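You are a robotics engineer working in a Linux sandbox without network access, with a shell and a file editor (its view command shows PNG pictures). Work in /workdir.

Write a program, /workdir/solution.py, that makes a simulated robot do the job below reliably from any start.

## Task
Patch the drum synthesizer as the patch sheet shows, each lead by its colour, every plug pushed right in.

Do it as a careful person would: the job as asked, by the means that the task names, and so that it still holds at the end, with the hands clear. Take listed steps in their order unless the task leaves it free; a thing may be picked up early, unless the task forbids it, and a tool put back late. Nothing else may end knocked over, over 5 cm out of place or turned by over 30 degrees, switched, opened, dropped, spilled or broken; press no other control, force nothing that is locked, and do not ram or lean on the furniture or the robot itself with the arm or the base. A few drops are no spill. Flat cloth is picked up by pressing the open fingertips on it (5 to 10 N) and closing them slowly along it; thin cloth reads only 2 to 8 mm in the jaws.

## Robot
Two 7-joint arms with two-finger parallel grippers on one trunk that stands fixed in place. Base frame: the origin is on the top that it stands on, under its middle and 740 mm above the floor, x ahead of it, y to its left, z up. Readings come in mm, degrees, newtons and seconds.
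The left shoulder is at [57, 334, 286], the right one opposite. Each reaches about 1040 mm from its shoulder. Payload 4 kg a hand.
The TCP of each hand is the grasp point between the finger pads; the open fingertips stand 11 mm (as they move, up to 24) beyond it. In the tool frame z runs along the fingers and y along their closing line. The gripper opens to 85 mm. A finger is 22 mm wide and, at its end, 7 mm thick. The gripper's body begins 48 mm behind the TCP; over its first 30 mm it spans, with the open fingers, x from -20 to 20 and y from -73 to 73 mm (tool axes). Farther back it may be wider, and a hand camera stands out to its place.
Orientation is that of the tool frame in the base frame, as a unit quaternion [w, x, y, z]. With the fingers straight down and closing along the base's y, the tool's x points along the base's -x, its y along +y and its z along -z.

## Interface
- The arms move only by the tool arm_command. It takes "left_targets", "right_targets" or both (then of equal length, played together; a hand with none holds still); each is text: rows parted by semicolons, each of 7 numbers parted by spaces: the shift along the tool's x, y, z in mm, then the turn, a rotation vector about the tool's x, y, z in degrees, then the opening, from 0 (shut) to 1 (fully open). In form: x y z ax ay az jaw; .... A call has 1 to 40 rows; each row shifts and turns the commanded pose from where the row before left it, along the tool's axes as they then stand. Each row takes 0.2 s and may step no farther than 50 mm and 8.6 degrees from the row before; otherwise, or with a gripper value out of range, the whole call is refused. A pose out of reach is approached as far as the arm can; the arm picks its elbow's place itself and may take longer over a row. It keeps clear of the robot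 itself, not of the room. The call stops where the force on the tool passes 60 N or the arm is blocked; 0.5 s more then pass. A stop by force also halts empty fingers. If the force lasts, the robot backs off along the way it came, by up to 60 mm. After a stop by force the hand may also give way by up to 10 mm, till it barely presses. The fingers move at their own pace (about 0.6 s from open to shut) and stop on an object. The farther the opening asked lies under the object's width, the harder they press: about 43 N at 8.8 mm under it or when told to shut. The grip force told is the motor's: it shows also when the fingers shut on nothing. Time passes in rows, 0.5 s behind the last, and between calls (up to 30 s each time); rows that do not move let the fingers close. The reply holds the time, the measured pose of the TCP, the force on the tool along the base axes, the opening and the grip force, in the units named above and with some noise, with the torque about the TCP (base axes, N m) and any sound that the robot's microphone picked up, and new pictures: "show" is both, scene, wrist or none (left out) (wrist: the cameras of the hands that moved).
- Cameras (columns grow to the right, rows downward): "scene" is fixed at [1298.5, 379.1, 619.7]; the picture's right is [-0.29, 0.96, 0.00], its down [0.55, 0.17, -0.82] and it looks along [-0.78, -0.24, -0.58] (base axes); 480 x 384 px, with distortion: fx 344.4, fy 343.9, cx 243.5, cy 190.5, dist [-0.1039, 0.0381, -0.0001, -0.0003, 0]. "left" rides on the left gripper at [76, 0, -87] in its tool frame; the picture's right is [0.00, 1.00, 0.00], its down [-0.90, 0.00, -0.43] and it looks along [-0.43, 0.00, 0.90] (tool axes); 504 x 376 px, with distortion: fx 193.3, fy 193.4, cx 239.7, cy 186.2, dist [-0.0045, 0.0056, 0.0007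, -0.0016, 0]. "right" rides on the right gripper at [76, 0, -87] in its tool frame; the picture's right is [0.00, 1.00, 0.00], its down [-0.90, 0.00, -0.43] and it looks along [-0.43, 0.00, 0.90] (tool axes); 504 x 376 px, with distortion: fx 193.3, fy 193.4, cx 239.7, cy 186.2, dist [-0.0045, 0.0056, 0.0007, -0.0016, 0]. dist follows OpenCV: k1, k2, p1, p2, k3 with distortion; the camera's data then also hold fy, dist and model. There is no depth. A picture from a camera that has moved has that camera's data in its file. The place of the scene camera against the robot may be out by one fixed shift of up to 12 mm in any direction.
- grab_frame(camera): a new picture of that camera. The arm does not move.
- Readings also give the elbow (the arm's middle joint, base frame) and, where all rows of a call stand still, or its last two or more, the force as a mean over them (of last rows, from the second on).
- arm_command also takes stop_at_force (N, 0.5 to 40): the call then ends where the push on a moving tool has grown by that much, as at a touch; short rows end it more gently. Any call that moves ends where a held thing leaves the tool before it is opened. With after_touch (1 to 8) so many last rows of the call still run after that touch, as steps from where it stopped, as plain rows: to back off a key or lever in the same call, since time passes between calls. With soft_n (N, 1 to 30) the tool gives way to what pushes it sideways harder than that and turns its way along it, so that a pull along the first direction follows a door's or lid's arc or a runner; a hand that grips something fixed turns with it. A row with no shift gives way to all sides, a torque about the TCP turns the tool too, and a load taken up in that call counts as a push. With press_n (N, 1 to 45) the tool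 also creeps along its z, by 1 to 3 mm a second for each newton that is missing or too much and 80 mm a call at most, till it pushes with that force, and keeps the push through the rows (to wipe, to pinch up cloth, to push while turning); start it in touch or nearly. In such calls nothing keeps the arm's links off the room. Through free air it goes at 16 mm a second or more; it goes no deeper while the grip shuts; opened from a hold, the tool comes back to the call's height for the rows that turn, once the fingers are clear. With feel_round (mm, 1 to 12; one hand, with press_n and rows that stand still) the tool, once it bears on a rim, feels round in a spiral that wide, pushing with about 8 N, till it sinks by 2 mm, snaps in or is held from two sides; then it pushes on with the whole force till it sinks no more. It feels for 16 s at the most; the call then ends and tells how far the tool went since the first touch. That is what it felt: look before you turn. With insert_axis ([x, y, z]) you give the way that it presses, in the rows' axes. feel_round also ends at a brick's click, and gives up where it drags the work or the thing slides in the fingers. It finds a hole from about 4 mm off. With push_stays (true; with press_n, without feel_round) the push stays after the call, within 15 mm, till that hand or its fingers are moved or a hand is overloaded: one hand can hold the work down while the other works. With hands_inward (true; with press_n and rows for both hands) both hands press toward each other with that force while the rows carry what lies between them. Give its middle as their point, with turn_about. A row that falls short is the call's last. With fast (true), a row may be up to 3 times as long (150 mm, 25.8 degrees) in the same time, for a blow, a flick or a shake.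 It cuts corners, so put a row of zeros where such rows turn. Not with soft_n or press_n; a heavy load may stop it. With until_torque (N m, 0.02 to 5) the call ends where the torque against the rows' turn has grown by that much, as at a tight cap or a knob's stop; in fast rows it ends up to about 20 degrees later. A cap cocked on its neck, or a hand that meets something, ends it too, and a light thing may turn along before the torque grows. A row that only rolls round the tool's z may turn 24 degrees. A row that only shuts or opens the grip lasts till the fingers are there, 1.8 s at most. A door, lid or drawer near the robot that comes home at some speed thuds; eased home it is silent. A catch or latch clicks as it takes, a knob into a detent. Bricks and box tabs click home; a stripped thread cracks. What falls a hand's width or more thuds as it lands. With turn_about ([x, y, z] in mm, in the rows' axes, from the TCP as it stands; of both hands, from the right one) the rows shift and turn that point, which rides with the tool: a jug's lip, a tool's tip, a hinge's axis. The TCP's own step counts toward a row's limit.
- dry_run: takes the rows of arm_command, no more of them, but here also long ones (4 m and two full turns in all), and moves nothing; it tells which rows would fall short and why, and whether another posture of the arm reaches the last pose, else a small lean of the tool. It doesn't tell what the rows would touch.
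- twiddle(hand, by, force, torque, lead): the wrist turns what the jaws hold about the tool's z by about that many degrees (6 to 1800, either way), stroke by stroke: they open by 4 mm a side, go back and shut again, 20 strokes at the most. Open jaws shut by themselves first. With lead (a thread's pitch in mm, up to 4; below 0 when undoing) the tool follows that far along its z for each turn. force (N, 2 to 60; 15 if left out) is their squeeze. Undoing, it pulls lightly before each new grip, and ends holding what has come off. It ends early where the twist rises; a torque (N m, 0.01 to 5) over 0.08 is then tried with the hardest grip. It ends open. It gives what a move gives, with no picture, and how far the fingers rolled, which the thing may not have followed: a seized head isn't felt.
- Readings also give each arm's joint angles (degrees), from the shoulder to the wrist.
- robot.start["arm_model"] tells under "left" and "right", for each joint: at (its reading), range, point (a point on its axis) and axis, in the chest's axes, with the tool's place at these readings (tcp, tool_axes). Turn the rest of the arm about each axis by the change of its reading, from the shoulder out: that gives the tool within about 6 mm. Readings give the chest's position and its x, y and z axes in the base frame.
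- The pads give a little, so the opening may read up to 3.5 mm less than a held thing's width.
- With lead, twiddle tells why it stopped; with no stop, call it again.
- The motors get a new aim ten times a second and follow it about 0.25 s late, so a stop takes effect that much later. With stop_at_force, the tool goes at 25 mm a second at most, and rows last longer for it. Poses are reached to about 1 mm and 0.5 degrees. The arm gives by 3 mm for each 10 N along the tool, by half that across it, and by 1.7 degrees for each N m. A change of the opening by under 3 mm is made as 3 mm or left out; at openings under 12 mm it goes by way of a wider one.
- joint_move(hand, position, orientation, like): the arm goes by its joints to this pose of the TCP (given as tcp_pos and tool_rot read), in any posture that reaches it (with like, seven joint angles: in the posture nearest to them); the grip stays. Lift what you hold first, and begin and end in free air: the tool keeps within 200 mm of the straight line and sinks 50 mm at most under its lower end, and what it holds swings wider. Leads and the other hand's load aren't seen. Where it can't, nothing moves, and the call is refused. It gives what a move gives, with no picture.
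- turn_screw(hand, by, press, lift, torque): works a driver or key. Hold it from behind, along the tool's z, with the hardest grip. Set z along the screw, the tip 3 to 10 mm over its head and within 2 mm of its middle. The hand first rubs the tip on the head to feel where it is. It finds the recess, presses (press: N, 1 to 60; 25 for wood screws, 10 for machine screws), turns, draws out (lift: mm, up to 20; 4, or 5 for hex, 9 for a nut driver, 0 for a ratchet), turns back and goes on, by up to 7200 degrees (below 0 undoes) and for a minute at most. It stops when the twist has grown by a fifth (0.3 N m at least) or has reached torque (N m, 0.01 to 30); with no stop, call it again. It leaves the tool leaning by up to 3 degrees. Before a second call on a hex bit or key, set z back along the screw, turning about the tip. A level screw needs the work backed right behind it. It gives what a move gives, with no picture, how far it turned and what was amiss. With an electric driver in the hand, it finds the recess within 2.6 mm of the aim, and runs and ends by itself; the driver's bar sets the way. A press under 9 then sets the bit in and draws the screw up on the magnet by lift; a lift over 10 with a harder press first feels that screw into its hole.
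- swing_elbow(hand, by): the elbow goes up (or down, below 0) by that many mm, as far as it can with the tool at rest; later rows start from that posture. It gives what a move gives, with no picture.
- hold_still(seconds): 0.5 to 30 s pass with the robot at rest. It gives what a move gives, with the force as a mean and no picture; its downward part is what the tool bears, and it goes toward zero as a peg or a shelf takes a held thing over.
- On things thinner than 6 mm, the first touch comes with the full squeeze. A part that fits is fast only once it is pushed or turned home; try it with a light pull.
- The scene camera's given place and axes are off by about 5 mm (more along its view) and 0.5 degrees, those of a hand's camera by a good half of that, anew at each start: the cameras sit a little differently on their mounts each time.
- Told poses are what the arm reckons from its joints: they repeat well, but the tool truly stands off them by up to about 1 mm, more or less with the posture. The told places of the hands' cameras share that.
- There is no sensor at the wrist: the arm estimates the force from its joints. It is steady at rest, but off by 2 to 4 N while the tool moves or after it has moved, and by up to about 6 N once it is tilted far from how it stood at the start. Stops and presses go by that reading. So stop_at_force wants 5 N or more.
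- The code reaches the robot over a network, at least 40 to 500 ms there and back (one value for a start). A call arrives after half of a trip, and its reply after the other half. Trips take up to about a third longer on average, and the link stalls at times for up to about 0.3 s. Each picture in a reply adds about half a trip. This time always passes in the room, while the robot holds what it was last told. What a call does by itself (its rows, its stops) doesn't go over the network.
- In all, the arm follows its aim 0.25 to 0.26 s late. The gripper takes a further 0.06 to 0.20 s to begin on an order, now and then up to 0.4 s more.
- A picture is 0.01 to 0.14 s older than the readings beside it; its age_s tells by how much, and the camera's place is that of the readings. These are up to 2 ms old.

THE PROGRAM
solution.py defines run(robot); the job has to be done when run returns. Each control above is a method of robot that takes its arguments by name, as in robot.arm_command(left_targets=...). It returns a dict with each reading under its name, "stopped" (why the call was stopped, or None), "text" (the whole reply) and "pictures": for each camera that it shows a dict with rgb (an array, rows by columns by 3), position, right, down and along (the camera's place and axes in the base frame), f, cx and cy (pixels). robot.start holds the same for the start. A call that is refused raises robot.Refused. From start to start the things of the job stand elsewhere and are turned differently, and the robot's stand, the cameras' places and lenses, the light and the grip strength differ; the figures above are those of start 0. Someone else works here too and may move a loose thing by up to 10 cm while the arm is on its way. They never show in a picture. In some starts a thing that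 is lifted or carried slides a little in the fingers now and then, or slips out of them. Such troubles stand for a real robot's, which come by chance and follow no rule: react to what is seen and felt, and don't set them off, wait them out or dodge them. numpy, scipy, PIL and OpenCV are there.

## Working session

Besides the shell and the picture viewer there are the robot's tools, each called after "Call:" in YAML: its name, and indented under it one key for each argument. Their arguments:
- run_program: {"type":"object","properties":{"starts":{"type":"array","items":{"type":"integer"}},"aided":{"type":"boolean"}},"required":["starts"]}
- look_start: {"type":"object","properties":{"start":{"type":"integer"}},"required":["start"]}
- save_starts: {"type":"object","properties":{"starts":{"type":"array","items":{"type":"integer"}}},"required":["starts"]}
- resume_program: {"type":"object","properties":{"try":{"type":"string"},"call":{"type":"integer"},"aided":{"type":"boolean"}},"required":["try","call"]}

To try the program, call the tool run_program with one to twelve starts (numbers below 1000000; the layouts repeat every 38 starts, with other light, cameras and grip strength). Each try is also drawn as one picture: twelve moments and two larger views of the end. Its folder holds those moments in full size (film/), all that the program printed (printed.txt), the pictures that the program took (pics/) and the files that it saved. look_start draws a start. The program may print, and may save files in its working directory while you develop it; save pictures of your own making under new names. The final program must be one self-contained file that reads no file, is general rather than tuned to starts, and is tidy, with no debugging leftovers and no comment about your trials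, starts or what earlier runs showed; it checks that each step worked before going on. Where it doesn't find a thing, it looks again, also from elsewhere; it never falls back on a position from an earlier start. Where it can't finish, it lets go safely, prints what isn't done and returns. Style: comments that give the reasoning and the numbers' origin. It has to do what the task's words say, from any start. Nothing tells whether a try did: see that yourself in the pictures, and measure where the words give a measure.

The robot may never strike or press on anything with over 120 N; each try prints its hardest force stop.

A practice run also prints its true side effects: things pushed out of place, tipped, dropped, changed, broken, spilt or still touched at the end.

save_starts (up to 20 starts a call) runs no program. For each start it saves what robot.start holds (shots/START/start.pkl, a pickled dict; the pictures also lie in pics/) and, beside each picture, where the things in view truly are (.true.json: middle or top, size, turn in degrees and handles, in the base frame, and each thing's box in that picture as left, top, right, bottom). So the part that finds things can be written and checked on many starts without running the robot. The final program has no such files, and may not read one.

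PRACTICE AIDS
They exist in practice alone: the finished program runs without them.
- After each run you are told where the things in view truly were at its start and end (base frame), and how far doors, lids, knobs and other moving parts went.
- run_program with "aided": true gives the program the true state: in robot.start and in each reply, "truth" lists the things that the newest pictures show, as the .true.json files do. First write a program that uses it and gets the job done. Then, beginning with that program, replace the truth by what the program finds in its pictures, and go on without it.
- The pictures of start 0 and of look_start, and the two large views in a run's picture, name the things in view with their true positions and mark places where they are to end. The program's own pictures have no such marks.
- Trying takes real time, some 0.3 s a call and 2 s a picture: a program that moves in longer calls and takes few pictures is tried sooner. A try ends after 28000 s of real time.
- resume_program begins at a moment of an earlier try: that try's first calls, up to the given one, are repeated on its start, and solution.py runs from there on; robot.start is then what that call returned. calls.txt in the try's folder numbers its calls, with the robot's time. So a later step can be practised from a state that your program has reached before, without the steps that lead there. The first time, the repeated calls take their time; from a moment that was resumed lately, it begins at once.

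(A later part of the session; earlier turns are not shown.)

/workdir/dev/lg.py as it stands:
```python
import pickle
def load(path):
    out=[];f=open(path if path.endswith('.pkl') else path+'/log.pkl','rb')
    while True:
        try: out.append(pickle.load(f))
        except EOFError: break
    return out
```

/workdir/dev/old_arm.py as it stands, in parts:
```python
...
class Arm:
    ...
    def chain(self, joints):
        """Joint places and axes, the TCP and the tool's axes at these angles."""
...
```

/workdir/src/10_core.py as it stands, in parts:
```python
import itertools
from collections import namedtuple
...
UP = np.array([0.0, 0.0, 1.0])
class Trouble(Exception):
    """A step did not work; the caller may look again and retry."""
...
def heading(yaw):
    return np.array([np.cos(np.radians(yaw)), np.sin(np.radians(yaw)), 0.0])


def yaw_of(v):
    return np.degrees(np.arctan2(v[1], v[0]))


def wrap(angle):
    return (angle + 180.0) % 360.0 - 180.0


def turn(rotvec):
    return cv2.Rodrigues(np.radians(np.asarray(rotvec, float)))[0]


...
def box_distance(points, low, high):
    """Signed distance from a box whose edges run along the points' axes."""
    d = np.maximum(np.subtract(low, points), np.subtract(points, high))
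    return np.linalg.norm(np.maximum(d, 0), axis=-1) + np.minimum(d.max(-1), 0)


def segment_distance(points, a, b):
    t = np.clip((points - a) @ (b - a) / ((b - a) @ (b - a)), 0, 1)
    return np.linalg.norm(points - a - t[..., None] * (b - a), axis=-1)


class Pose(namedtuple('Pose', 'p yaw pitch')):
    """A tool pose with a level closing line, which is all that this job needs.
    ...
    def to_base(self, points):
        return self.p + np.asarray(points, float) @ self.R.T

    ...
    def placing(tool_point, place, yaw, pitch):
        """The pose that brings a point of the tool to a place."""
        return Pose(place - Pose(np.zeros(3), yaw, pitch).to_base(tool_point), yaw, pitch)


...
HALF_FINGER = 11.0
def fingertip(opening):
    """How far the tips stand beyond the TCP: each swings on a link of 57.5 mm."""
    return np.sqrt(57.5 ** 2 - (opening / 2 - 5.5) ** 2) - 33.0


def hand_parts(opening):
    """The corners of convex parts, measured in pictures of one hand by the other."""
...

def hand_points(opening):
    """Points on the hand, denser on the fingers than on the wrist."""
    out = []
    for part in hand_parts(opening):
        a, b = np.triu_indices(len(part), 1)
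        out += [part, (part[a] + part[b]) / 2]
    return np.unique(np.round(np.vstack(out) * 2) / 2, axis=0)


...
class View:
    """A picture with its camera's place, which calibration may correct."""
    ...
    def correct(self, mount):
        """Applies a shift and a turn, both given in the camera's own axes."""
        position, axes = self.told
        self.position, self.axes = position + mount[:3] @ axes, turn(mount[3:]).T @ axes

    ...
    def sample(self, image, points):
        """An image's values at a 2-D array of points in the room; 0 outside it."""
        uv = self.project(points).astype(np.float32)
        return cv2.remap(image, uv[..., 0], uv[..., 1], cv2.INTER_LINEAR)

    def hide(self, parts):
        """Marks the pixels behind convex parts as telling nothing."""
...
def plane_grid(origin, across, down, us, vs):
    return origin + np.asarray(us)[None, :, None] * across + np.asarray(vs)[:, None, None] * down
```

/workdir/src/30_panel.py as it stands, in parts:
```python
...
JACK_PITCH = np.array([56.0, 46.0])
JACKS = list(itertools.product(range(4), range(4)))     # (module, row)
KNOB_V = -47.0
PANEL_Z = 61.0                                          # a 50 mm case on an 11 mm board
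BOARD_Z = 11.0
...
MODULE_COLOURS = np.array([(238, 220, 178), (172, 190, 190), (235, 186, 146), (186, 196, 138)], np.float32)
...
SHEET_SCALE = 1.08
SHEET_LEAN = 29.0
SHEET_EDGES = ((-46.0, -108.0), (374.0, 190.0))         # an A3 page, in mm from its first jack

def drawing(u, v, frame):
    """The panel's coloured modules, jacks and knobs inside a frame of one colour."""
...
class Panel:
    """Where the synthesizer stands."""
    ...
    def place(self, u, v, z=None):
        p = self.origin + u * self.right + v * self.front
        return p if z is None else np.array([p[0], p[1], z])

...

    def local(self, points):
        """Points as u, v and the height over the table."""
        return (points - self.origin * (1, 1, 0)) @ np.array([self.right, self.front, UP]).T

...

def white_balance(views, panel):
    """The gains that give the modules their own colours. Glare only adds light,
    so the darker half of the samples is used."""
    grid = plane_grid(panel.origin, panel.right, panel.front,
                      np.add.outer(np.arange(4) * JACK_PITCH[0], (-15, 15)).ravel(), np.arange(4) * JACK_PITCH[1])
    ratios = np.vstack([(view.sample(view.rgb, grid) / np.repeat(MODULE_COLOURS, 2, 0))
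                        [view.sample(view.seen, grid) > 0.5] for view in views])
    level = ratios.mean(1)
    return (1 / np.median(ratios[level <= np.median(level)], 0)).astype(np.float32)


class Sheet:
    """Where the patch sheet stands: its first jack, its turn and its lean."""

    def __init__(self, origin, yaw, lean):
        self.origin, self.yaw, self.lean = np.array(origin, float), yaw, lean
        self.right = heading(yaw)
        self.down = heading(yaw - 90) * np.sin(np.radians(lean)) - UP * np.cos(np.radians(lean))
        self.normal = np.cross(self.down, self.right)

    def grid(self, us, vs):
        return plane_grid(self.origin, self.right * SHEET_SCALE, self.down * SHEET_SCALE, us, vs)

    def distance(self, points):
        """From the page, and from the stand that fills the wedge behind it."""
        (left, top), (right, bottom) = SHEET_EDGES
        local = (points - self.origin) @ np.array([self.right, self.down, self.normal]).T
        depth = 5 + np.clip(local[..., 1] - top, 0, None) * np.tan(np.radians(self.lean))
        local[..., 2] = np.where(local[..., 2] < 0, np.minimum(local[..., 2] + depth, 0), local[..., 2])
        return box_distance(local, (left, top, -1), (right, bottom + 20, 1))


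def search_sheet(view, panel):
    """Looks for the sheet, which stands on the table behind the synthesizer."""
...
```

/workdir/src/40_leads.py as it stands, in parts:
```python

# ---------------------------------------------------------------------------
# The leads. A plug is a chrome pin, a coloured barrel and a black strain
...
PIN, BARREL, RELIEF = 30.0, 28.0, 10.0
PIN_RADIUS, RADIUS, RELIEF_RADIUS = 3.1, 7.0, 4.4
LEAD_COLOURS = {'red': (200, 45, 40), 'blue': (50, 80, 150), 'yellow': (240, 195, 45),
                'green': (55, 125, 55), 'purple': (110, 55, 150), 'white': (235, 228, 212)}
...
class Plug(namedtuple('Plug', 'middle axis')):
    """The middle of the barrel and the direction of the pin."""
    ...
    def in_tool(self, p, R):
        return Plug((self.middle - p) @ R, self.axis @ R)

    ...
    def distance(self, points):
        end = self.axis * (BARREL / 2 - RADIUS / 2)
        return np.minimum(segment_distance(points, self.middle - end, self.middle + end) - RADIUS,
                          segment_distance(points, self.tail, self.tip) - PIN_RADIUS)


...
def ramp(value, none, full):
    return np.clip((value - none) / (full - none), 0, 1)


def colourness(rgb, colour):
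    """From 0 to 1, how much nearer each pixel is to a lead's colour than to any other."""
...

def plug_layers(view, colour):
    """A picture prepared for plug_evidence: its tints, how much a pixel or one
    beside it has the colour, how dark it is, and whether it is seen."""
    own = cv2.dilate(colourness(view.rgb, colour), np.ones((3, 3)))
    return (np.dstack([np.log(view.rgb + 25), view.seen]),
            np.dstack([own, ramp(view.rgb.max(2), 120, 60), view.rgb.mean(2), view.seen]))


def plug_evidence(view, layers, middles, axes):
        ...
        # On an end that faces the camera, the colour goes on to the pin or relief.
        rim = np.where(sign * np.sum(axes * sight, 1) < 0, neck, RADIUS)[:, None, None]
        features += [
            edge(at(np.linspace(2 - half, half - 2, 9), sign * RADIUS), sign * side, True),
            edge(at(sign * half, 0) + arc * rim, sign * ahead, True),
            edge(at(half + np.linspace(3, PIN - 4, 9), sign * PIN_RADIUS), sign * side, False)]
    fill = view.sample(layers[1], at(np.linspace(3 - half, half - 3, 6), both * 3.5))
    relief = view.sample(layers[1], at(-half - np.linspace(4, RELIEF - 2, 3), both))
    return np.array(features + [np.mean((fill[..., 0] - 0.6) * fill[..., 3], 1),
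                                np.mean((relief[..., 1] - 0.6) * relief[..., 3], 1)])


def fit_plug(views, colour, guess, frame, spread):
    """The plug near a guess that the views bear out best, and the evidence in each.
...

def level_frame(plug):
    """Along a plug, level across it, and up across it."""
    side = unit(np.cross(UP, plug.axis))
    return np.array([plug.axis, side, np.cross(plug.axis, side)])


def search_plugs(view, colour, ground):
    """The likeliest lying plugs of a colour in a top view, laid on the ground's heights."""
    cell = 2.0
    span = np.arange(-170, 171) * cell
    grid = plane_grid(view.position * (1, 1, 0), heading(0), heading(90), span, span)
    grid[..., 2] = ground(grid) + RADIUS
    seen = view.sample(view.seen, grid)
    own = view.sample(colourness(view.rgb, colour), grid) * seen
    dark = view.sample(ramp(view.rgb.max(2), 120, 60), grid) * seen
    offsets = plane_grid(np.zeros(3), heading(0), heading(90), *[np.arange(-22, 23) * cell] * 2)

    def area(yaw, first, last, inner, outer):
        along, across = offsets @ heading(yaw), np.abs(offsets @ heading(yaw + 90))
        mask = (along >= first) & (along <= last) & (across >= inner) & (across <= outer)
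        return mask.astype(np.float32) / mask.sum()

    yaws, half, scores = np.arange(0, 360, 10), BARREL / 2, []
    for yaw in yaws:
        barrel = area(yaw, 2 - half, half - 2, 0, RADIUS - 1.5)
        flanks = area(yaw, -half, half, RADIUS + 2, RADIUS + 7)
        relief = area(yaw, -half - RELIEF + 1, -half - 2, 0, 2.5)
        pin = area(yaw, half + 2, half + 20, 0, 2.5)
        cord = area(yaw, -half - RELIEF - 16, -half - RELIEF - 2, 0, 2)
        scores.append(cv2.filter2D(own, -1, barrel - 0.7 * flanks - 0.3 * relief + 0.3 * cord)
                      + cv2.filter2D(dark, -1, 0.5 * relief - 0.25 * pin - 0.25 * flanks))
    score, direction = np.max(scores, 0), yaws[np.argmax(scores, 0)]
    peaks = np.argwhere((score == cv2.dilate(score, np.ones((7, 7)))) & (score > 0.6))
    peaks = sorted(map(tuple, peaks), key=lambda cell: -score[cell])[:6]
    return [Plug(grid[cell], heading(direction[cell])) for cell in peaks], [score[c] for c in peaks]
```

View /workdir/v/a.png

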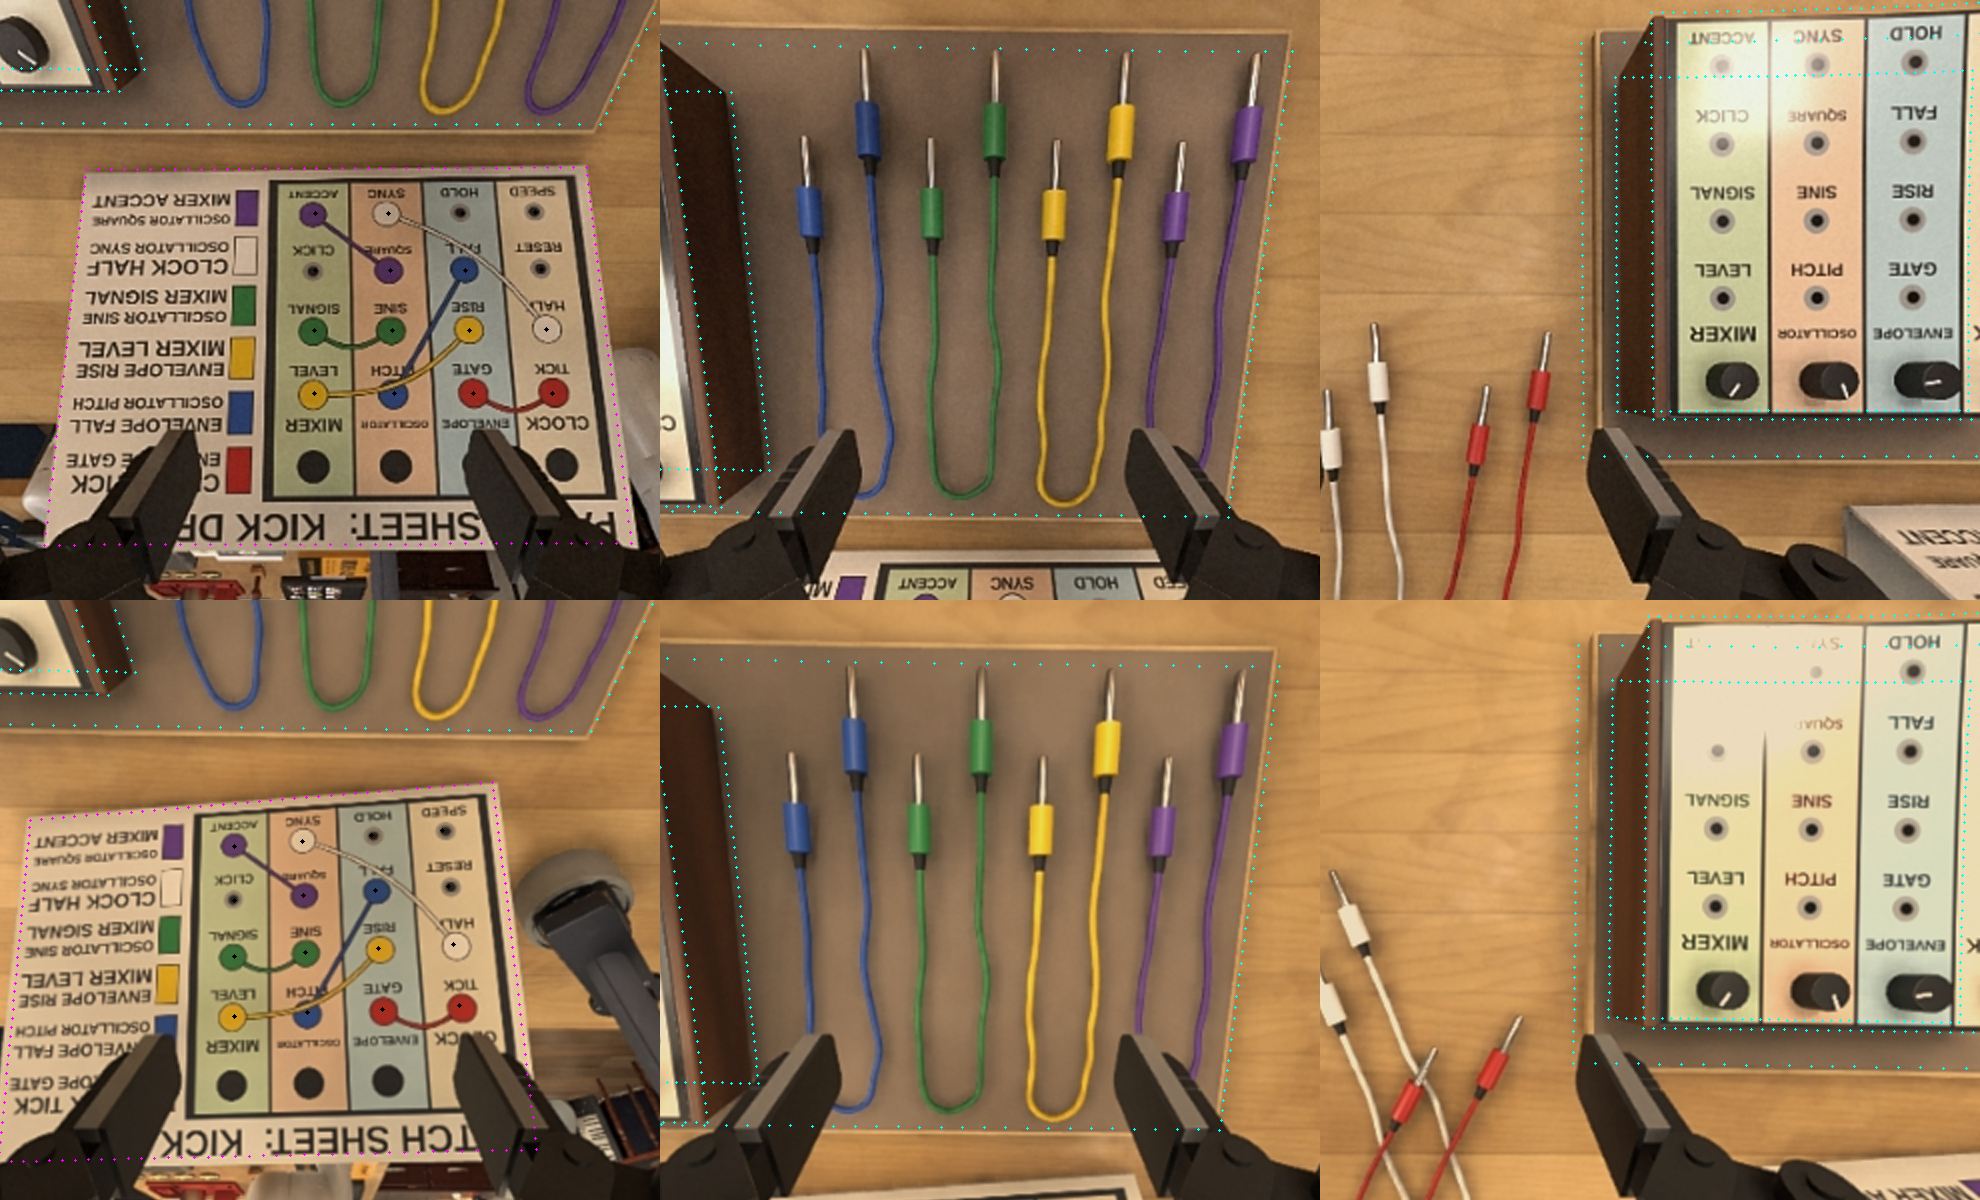

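```bash
cd /workdir && python - <<'E'
s=open('/workdir/src/30_panel.py').read()
s=s.replace("SHEET_LEAN = 29.0","SHEET_LEAN = 30.0").replace("((-46.0, -108.0), (374.0, 190.0)) ","((-48.0, -114.0), (378.0, 191.0)) ")
s=s.replace("""    def local(self, points):
        \"\"\"Points as u""","""    def grid(self, us, vs):
        return plane_grid(self.origin, self.right, self.front, us, vs)

    def local(self, points):
        \"\"\"Points as u""")
a=s.index('def white_balance(');b=s.index('class Sheet:')
s=s[:a]+'''def white_balance(views, face):
    """The gains that give the modules on the panel or the sheet their own colours.
    Glare only adds light, so the darker half of the samples is used."""
    steps = np.arange(4)
    grid = face.grid(np.add.outer(steps * JACK_PITCH[0], (-18, 18)).ravel(), steps * JACK_PITCH[1])
    ratios = np.vstack([(view.sample(view.rgb, grid) / np.repeat(MODULE_COLOURS, 2, 0))
                        [view.sample(view.seen, grid) > 0.5] for view in views])
    if len(ratios) < 8:
        return np.ones(3, np.float32)
    level = ratios.mean(1)
    return (1 / np.median(ratios[level <= np.median(level)], 0)).astype(np.float32)


'''+s[b:]
open('/workdir/src/30_panel.py','w').write(s)

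s=open('/workdir/src/40_leads.py').read()
s=s.replace("""def plug_layers(""",'''def read_patch(view, sheet):
    """The two jacks of each colour, from the dots on the sheet's drawing."""
    span = np.arange(-7.0, 7.5)
    disc = np.hypot(*np.meshgrid(span, span)) <= 7
    rgb = view.rgb * white_balance([view], sheet)
    patch = {}
    for jack in JACKS:
        grid = sheet.grid(span + jack[0] * JACK_PITCH[0], span + jack[1] * JACK_PITCH[1])
        if view.sample(view.seen, grid).min() < 0.5:
            raise Trouble('a part of the sheet is hidden')
        # Another lead's line may cross a dot, but covers less than half of it.
        dot = view.sample(rgb, grid)
        share, colour = max((colourness(dot, colour)[disc].mean(), colour) for colour in LEAD_COLOURS)
        if share > (0.7 if colour == 'white' else 0.4):
            patch.setdefault(colour, []).append(jack)
    if not patch or any(len(jacks) != 2 for jacks in patch.values()):
        raise Trouble('the dots on the sheet do not pair up')
    return patch


def plug_layers(''')
s=s.replace('''    return (np.dstack([np.log(view.rgb + 25), view.seen]),
            np.dstack([own, ramp(view.rgb.max(2), 120, 60), view.rgb.mean(2), view.seen]))''','''    return np.dstack([np.log(view.rgb + 25), view.seen]), np.dstack([own, darkness(view.rgb), view.seen])''')
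s=s.replace("fill[..., 3]","fill[..., 2]").replace("relief[..., 3]","relief[..., 2]")
s=s.replace("def read_patch(",'''def darkness(rgb):
    return ramp(rgb.max(-1), 120, 60)


def read_patch(''')
a=s.index('def search_plugs(')
s=s[:a]+'''def search_plugs(view, colour, ground):
    """The lying plugs of a colour in one picture, best first.

    A filter shaped like a plug is run over a top view, which is laid on the
    heights that ground gives. Its peaks are then put to the test of fit_plug.
    """
    cell = 2.0
    span = np.arange(-150, 151) * cell
    grid = plane_grid(view.position * (1, 1, 0), heading(0), heading(90), span, span)
    grid[..., 2] = ground(grid) + RADIUS
    seen = view.sample(view.seen, grid)
    own = view.sample(colourness(view.rgb, colour), grid) * seen
    dark = view.sample(darkness(view.rgb), grid) * seen
    offsets = plane_grid(np.zeros(3), heading(0), heading(90), *[np.arange(-22, 23) * cell] * 2)

    def area(yaw, first, last, inner, outer):
        along, across = offsets @ heading(yaw), np.abs(offsets @ heading(yaw + 90))
        mask = (along >= first) & (along <= last) & (across >= inner) & (across <= outer)
        return mask.astype(np.float32) / mask.sum()

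    yaws, half, scores = np.arange(0, 360, 10), BARREL / 2, []
    for yaw in yaws:
        barrel = area(yaw, 2 - half, half - 2, 0, RADIUS - 1.5)
        flanks = area(yaw, -half, half, RADIUS + 2, RADIUS + 7)
        relief = area(yaw, -half - RELIEF + 1, -half - 2, 0, 2.5)
        pin = area(yaw, half + 2, half + 20, 0, 2.5)
        cord = area(yaw, -half - RELIEF - 16, -half - RELIEF - 2, 0, 2)
        scores.append(cv2.filter2D(own, -1, barrel - 0.7 * flanks - 0.3 * relief + 0.3 * cord)
                      + cv2.filter2D(dark, -1, 0.5 * relief - 0.25 * pin - 0.25 * flanks))
    score, direction = np.max(scores, 0), yaws[np.argmax(scores, 0)]
    peaks = np.argwhere((score == cv2.dilate(score, np.ones((7, 7)))) & (score > 0.7))
    found = []
    for peak_cell in sorted(map(tuple, peaks), key=lambda at: -score[at])[:6]:
        guess = Plug(grid[peak_cell], heading(direction[peak_cell]))
        plug, evidence = fit_plug([view], colour, guess, level_frame(guess), (2, 2, 1.5, 5, 3))
        if convincing(evidence[0]) and all(np.linalg.norm(plug.middle - other.middle) > 10 for _, other in found):
            found.append((evidence.sum(), plug))
    return [plug for _, plug in sorted(found, key=lambda entry: -entry[0])]
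'''
s=s.replace("def level_frame(",'''def convincing(evidence):
    """A plug in clear view scores 2 to 3; a cord, a print or a shadow under 1.2."""
    return evidence.sum() > 1.3 and evidence[-2] > 0.1


def level_frame(''')
open('/workdir/src/40_leads.py','w').write(s)
E
cat > src/50_room.py <<'E'


# ---------------------------------------------------------------------------
# What the hand has to keep clear of, and the poses that follow from it
# ---------------------------------------------------------------------------

CASE = ((-40.0, -73.0, 0.0), (208.0, 168.0, PANEL_Z + 1))       # u, v, height
BOARD = ((-373.0, -109.0, -20.0), (225.0, 202.0, BOARD_Z))
KNOBS = ((-12.0, KNOB_V - 12, 0.0), (180.0, KNOB_V + 12, PANEL_Z + 17))
GRIP_OPENING = 26.0                 # leaves 6 mm on each side of the barrel
BITE = 6.3                          # how far the fingers reach below a lying plug's axis


class Room:
    """The synthesizer, the sheet, and the plugs as they were last seen."""

    def __init__(self, panel):
        self.panel, self.sheet = panel, None
        self.seated = {}            # jack: colour
        self.lying = {}             # colour: plugs

    def standing(self, jack):
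        return Plug(self.panel.jack(jack) + UP * BARREL / 2, -UP)

    def block(self, box):
        return np.array([self.panel.place(*corner) for corner in itertools.product(*zip(*box))])

    def ground(self, points):
        flat = self.panel.local(points) * (1, 1, 0)
        return np.select([box_distance(flat, *box) <= 0 for box in (CASE, BOARD)], [PANEL_Z, BOARD_Z], 0.0)

    def gap(self, points, besides=None):
        """The least distance from the points to anything, less a margin for how
        well its place is known. The fingers may all but touch the ground."""
        local = self.panel.local(points)
        gaps = [box_distance(local, *CASE) - 3, box_distance(local, *KNOBS) - 6,
                np.linalg.norm(points[:, :2], axis=1) - 90]             # the robot's trunk
        if min(local[:, 2].min(), box_distance(local, *BOARD).min()) < -0.5:
            return -1.0
        if self.sheet:
            gaps.append(self.sheet.distance(points) - 25)
        low = points[points[:, 2] < PANEL_Z + 60]
        plugs = [*map(self.standing, self.seated), *itertools.chain(*self.lying.values())]
        if len(low):
            gaps += [plug.distance(low) - 1 for plug in plugs
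                     if besides is None or np.linalg.norm(plug.middle - besides.middle) > 12]
        return min(gap.min() for gap in gaps)

    def clearance(self, poses, opening, besides=None):
        return min(self.gap(pose.to_base(hand_points(opening)), besides) for pose in poses)

    def cord_clearance(self, pose):
        """From the cords, which leave the seated plugs straight up for some 40 mm."""
        points = pose.to_base(hand_points(GRIP_OPENING))
        tails = [self.standing(jack).tail for jack in self.seated]
        return min([segment_distance(points, tail, tail + UP * 40).min() for tail in tails] + [15.0])


class Grasp(namedtuple('Grasp', 'lean skew flipped')):
    """A way to take a plug by its barrel.

    The hand leans back over the cord, so that it need not lie flat when the
    plug is upright; flipped, it leans over the pin. A skew swings the hand away
    from a wall, and the closing pads then turn the plug into line with them.
    """

    def pose(self, plug):
        sign = -1 if self.flipped else 1
        ahead = sign * plug.axis @ turn(UP * self.skew).T
        up = level_frame(Plug(plug.middle, ahead))[2]
        # The finger's upper corner stays 6 mm short of the barrel's front.
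        back = min(2 * HALF_FINGER * np.cos(np.radians(self.lean)) - BARREL / 2 + 6, HALF_FINGER)
        return Pose.placing((-HALF_FINGER, 0, fingertip(2 * RADIUS)), plug.middle - back * ahead - BITE * up,
                            yaw_of(ahead), self.lean + np.degrees(np.arcsin(ahead[2])))

    def held(self):
        """The plug in the tool frame, once the fingers have shut."""
        plug, pose = Plug(np.zeros(3), heading(0)), self._replace(skew=0).pose(Plug(np.zeros(3), heading(0)))
        return plug.in_tool(pose.p, pose.R)


def upright(held, tip, yaw):
    """The pose that holds a plug pin down, with its tip at a place."""
    return Pose.placing(held.tip, tip, yaw, np.degrees(np.arctan2(held.axis[2], held.axis[0])) - 90)
E
python - <<'E'
s=open('/workdir/src/10_core.py').read()
a=s.index('def hand_points(');b=s.index('# ------',a)
s=s[:a]+'''@functools.lru_cache(None)
def hand_points(opening):
    """Points on the parts' edges and diagonals, closer together than a plug is wide."""
    out = []
    for part in hand_parts(opening):
        for a, b in itertools.combinations(part, 2):
            out.append(np.linspace(a, b, int(np.linalg.norm(b - a) / (6 if a[2] > -150 else 30)) + 2))
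    points = np.vstack(out)
    cells = np.round(points / np.clip(np.round(-points[:, 2:] / 12), 2, 14)).astype(int)
    return np.vstack([points[np.unique(cells, axis=0, return_index=True)[1]], *hand_parts(opening)])


'''+s[b:]
s=s.replace("import itertools","import functools\nimport itertools")
open('/workdir/src/10_core.py','w').write(s)
E
cat > /tmp/a.py <<'E'
import sys,time;sys.path.insert(0,'dev')
import off
from off import *
print(len(hand_points(26.)))
for run in ('008_start19','008_start4','008_start10'):
    st,W,o,yaw=pickle.load(open(f'/tmp/{run}.pkl','rb'));panel=Panel(o,yaw);room=Room(panel);V=[]
    for name,lens,rgb,seen,mount,truth in W:
        v=View(name,lens);v.rgb=rgb;v.seen=seen;v.correct(mount);V.append(v)
    sc,room.sheet=search_sheet(V[2],panel);print(sc,read_patch(V[2],room.sheet))
    s=View('scene',st['pictures']['scene']);sc,sh=search_sheet(s,panel)
    try: print(sc,read_patch(s,sh))
    except Trouble as e: print(sc,e)
    for i,cols in ((3,('blue','green','yellow','purple')),(5,('red','white'))):
        V[i].hide([room.block(CASE)])
        for c in cols: room.lying[c]=search_plugs(V[i],c,room.ground)[:2]
    t=time.time()
    for c,P in room.lying.items():
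        for p in P:
            print(c,panel.local(p.middle),round(wrap(yaw_of(p.axis)-yaw+90)),[[round(room.clearance([Grasp(l,k,False).pose(p)],26.,p)) for k in (-20,-10,0,10,20)] for l in (66,60,52)])
    print(time.time()-t)
print(Grasp(60,0,False).held(),Grasp(60,0,False).held().tip)
E
python /tmp/a.py
```

```text
1861
0.7035589814186096 {'red': [(0, 0), (1, 0)], 'white': [(0, 1), (2, 3)], 'yellow': [(1, 1), (3, 0)], 'blue': [(1, 2), (2, 0)], 'green': [(2, 1), (3, 1)], 'purple': [(2, 2), (3, 3)]}
0.8463103175163269 the dots on the sheet do not pair up
blue [-86.3 100.3  16.6] 2 [[-1, -1, -1, -1, -1], [-23, -23, -26, -22, -8], [-19, -15, -9, 0, 12]]
blue [-124.2  146.3   16.1] 3 [[-1, -1, -1, -1, -1], [-1, -1, -1, -1, -1], [-1, -1, -1, -1, -1]]
green [-199.5  146.5   16.3] 0 [[-1, -1, -1, -1, -1], [-1, -1, -1, -1, -1], [5, 7, 7, 5, 3]]
green [-161.5  100.1   16.4] 1 [[-1, -1, -1, -1, -1], [-1, -1, -1, -1, -1], [-1, -1, -1, -1, -1]]
yellow [-275.4  146.7   17.2] 2 [[-2, -11, -15, -10, -1], [2, 3, 4, 2, 2], [6, 7, 6, 4, 3]]
yellow [-237.1  100.6   16.9] 1 [[-26, -26, -26, -26, -26], [-5, -17, -21, -17, -3], [19, 20, 21, 21, 19]]
purple [-350.9  146.4   16.5] -2 [[-1, -1, -1, -1, -1], [3, 3, 5, 8, 13], [6, 7, 9, 11, 14]]
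purple [-312.6  100.1   16.4] 1 [[-1, -1, -1, -1, -1], [-1, -1, -1, -1, -1], [19, 18, 14, 18, 19]]
red [266.  -57.3   5.6] -12 [[-2, -2, 0, 3, 8], [1, 1, 3, 7, 11], [5, 6, 7, 11, 9]]
red [311.4 -96.4   5.6] -8 [[-1, -1, -1, -1, -1], [-1, -1, -1, -1, -1], [-1, -1, -1, -1, -1]]
white [384.4 -50.3   6.6] 6 [[-2, 0, 2, 5, 11], [1, 3, 6, 9, 14], [6, 8, 9, 13, 15]]
white [419.5 -98.7   6. ] 6 [[26, 24, 22, 21, 18], [26, 24, 22, 21, 19], [25, 23, 22, 21, 19]]
0.29659414291381836
0.7822036147117615 {'red': [(0, 0), (1, 0)], 'white': [(0, 1), (2, 3)], 'yellow': [(1, 1), (3, 0)], 'blue': [(1, 2), (2, 0)], 'green': [(2, 1), (3, 1)], 'purple': [(2, 2), (3, 3)]}
0.802315890789032 the dots on the sheet do not pair up
blue [-85.6  99.3  16.6] 3 [[-1, -1, -1, -1, -1], [-22, -18, -12, -2, 13], [-18, -15, -8, 1, 12]]
blue [-123.3  145.2   16.6] 2 [[-7, 1, 2, 0, 0], [-3, 4, 6, 4, 3], [5, 8, 6, 4, 3]]
green [-198.6  145.4   16.3] 0 [[-1, -1, -1, -1, -1], [-1, -1, -1, -1, -1], [6, 7, 6, 4, 2]]
green [-161.1   99.6   16.1] 2 [[-1, -1, -1, -1, -1], [-1, -1, -1, -1, -1], [-1, -1, -1, -1, -1]]
yellow [-274.5  145.6   16.2] 0 [[-1, -1, -1, -1, -1], [-1, -1, -1, -1, -1], [6, 8, 6, 5, 3]]
yellow [-236.5   99.5   16.9] 3 [[-26, -26, -26, -26, -30], [2, -14, -20, -17, -18], [19, 21, 21, 20, 3]]
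purple [-350.2  145.7   15.9] -3 [[-1, -1, -1, -1, -1], [-1, -1, -1, -1, -1], [-1, -1, -1, -1, -1]]
purple [-311.7   99.8   16.3] 1 [[-1, -1, -1, -1, -1], [-1, -1, -1, -1, -1], [-1, -1, -1, -1, -1]]
red [ 292.8 -111.4    5.7] -25 [[-1, 1, 2, 7, 15], [3, 5, 6, 10, 17], [7, 9, 10, 14, 20]]
red [ 354.8 -135.7    6. ] -25 [[34, 31, 30, 28, 25], [33, 31, 30, 28, 26], [33, 31, 29, 28, 26]]
white [411.9 -65.2   6.8] 24 [[13, 14, 11, 12, 11], [19, 20, 19, 20, 19], [25, 24, 22, 21, 20]]
white [394.9  -7.9   6.3] 24 [[-3, -1, 0, 3, 9], [0, 2, 4, 7, 12], [5, 6, 8, 11, 14]]
0.2948474884033203
0.8089978694915771 {'red': [(0, 0), (1, 0)], 'white': [(0, 1), (2, 3)], 'yellow': [(1, 1), (3, 0)], 'blue': [(1, 2), (2, 0)], 'green': [(2, 1), (3, 1)], 'purple': [(2, 2), (3, 3)]}
0.8619641065597534 {'red': [(0, 0), (1, 0)], 'white': [(0, 1), (2, 3)], 'yellow': [(1, 1), (3, 0)], 'blue': [(1, 2), (2, 0)], 'green': [(2, 1), (3, 1)], 'purple': [(2, 2), (3, 3)]}
blue [-85.7  99.8  16.5] 0 [[-1, -1, -1, -1, -1], [-23, -20, -15, -7, 4], [-19, -15, -11, -3, 10]]
blue [-123.7  146.3   16. ] 2 [[-1, -1, -1, -1, -1], [-1, -1, -1, -1, -1], [-1, -1, -1, -1, -1]]
green [-161.3   99.9   16. ] 0 [[-1, -1, -1, -1, -1], [-1, -1, -1, -1, -1], [-1, -1, -1, -1, -1]]
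green [-199.5  146.3   15.8] 1 [[-1, -1, -1, -1, -1], [-1, -1, -1, -1, -1], [-1, -1, -1, -1, -1]]
yellow [-274.9  146.1   15.8] -3 [[-1, -1, -1, -1, -1], [-1, -1, -1, -1, -1], [-1, -1, -1, -1, -1]]
yellow [-236.8  100.    15.7] -1 [[-1, -1, -1, -1, -1], [-1, -1, -1, -1, -1], [-1, -1, -1, -1, -1]]
purple [-350.4  145.8   16.2] -4 [[-1, -1, -1, -1, -1], [-1, -1, -1, -1, -1], [4, 4, 6, 9, 12]]
purple [-312.   100.    16.3] -2 [[-1, -1, -1, -1, -1], [-1, -1, -1, -1, -1], [19, 20, 20, 8, -9]]
red [267.3 -48.    5.3] -8 [[-1, -1, -1, -1, -1], [-1, -1, -1, -1, -1], [-1, -1, -1, -1, -1]]
white [374.2  64.1   6.4] 29 [[-4, -2, 1, 3, 4], [1, 2, 4, 7, 11], [4, 5, 7, 9, 11]]
white [388.7  12.7   6.7] 30 [[20, 18, 17, 15, 12], [21, 18, 17, 15, 12], [20, 18, 17, 16, 13]]
0.181166410446167
Plug(middle=array([-4. ,  0. , 23.9]), axis=array([0.5, 0. , 0.9])) [18.  0. 62.]
```

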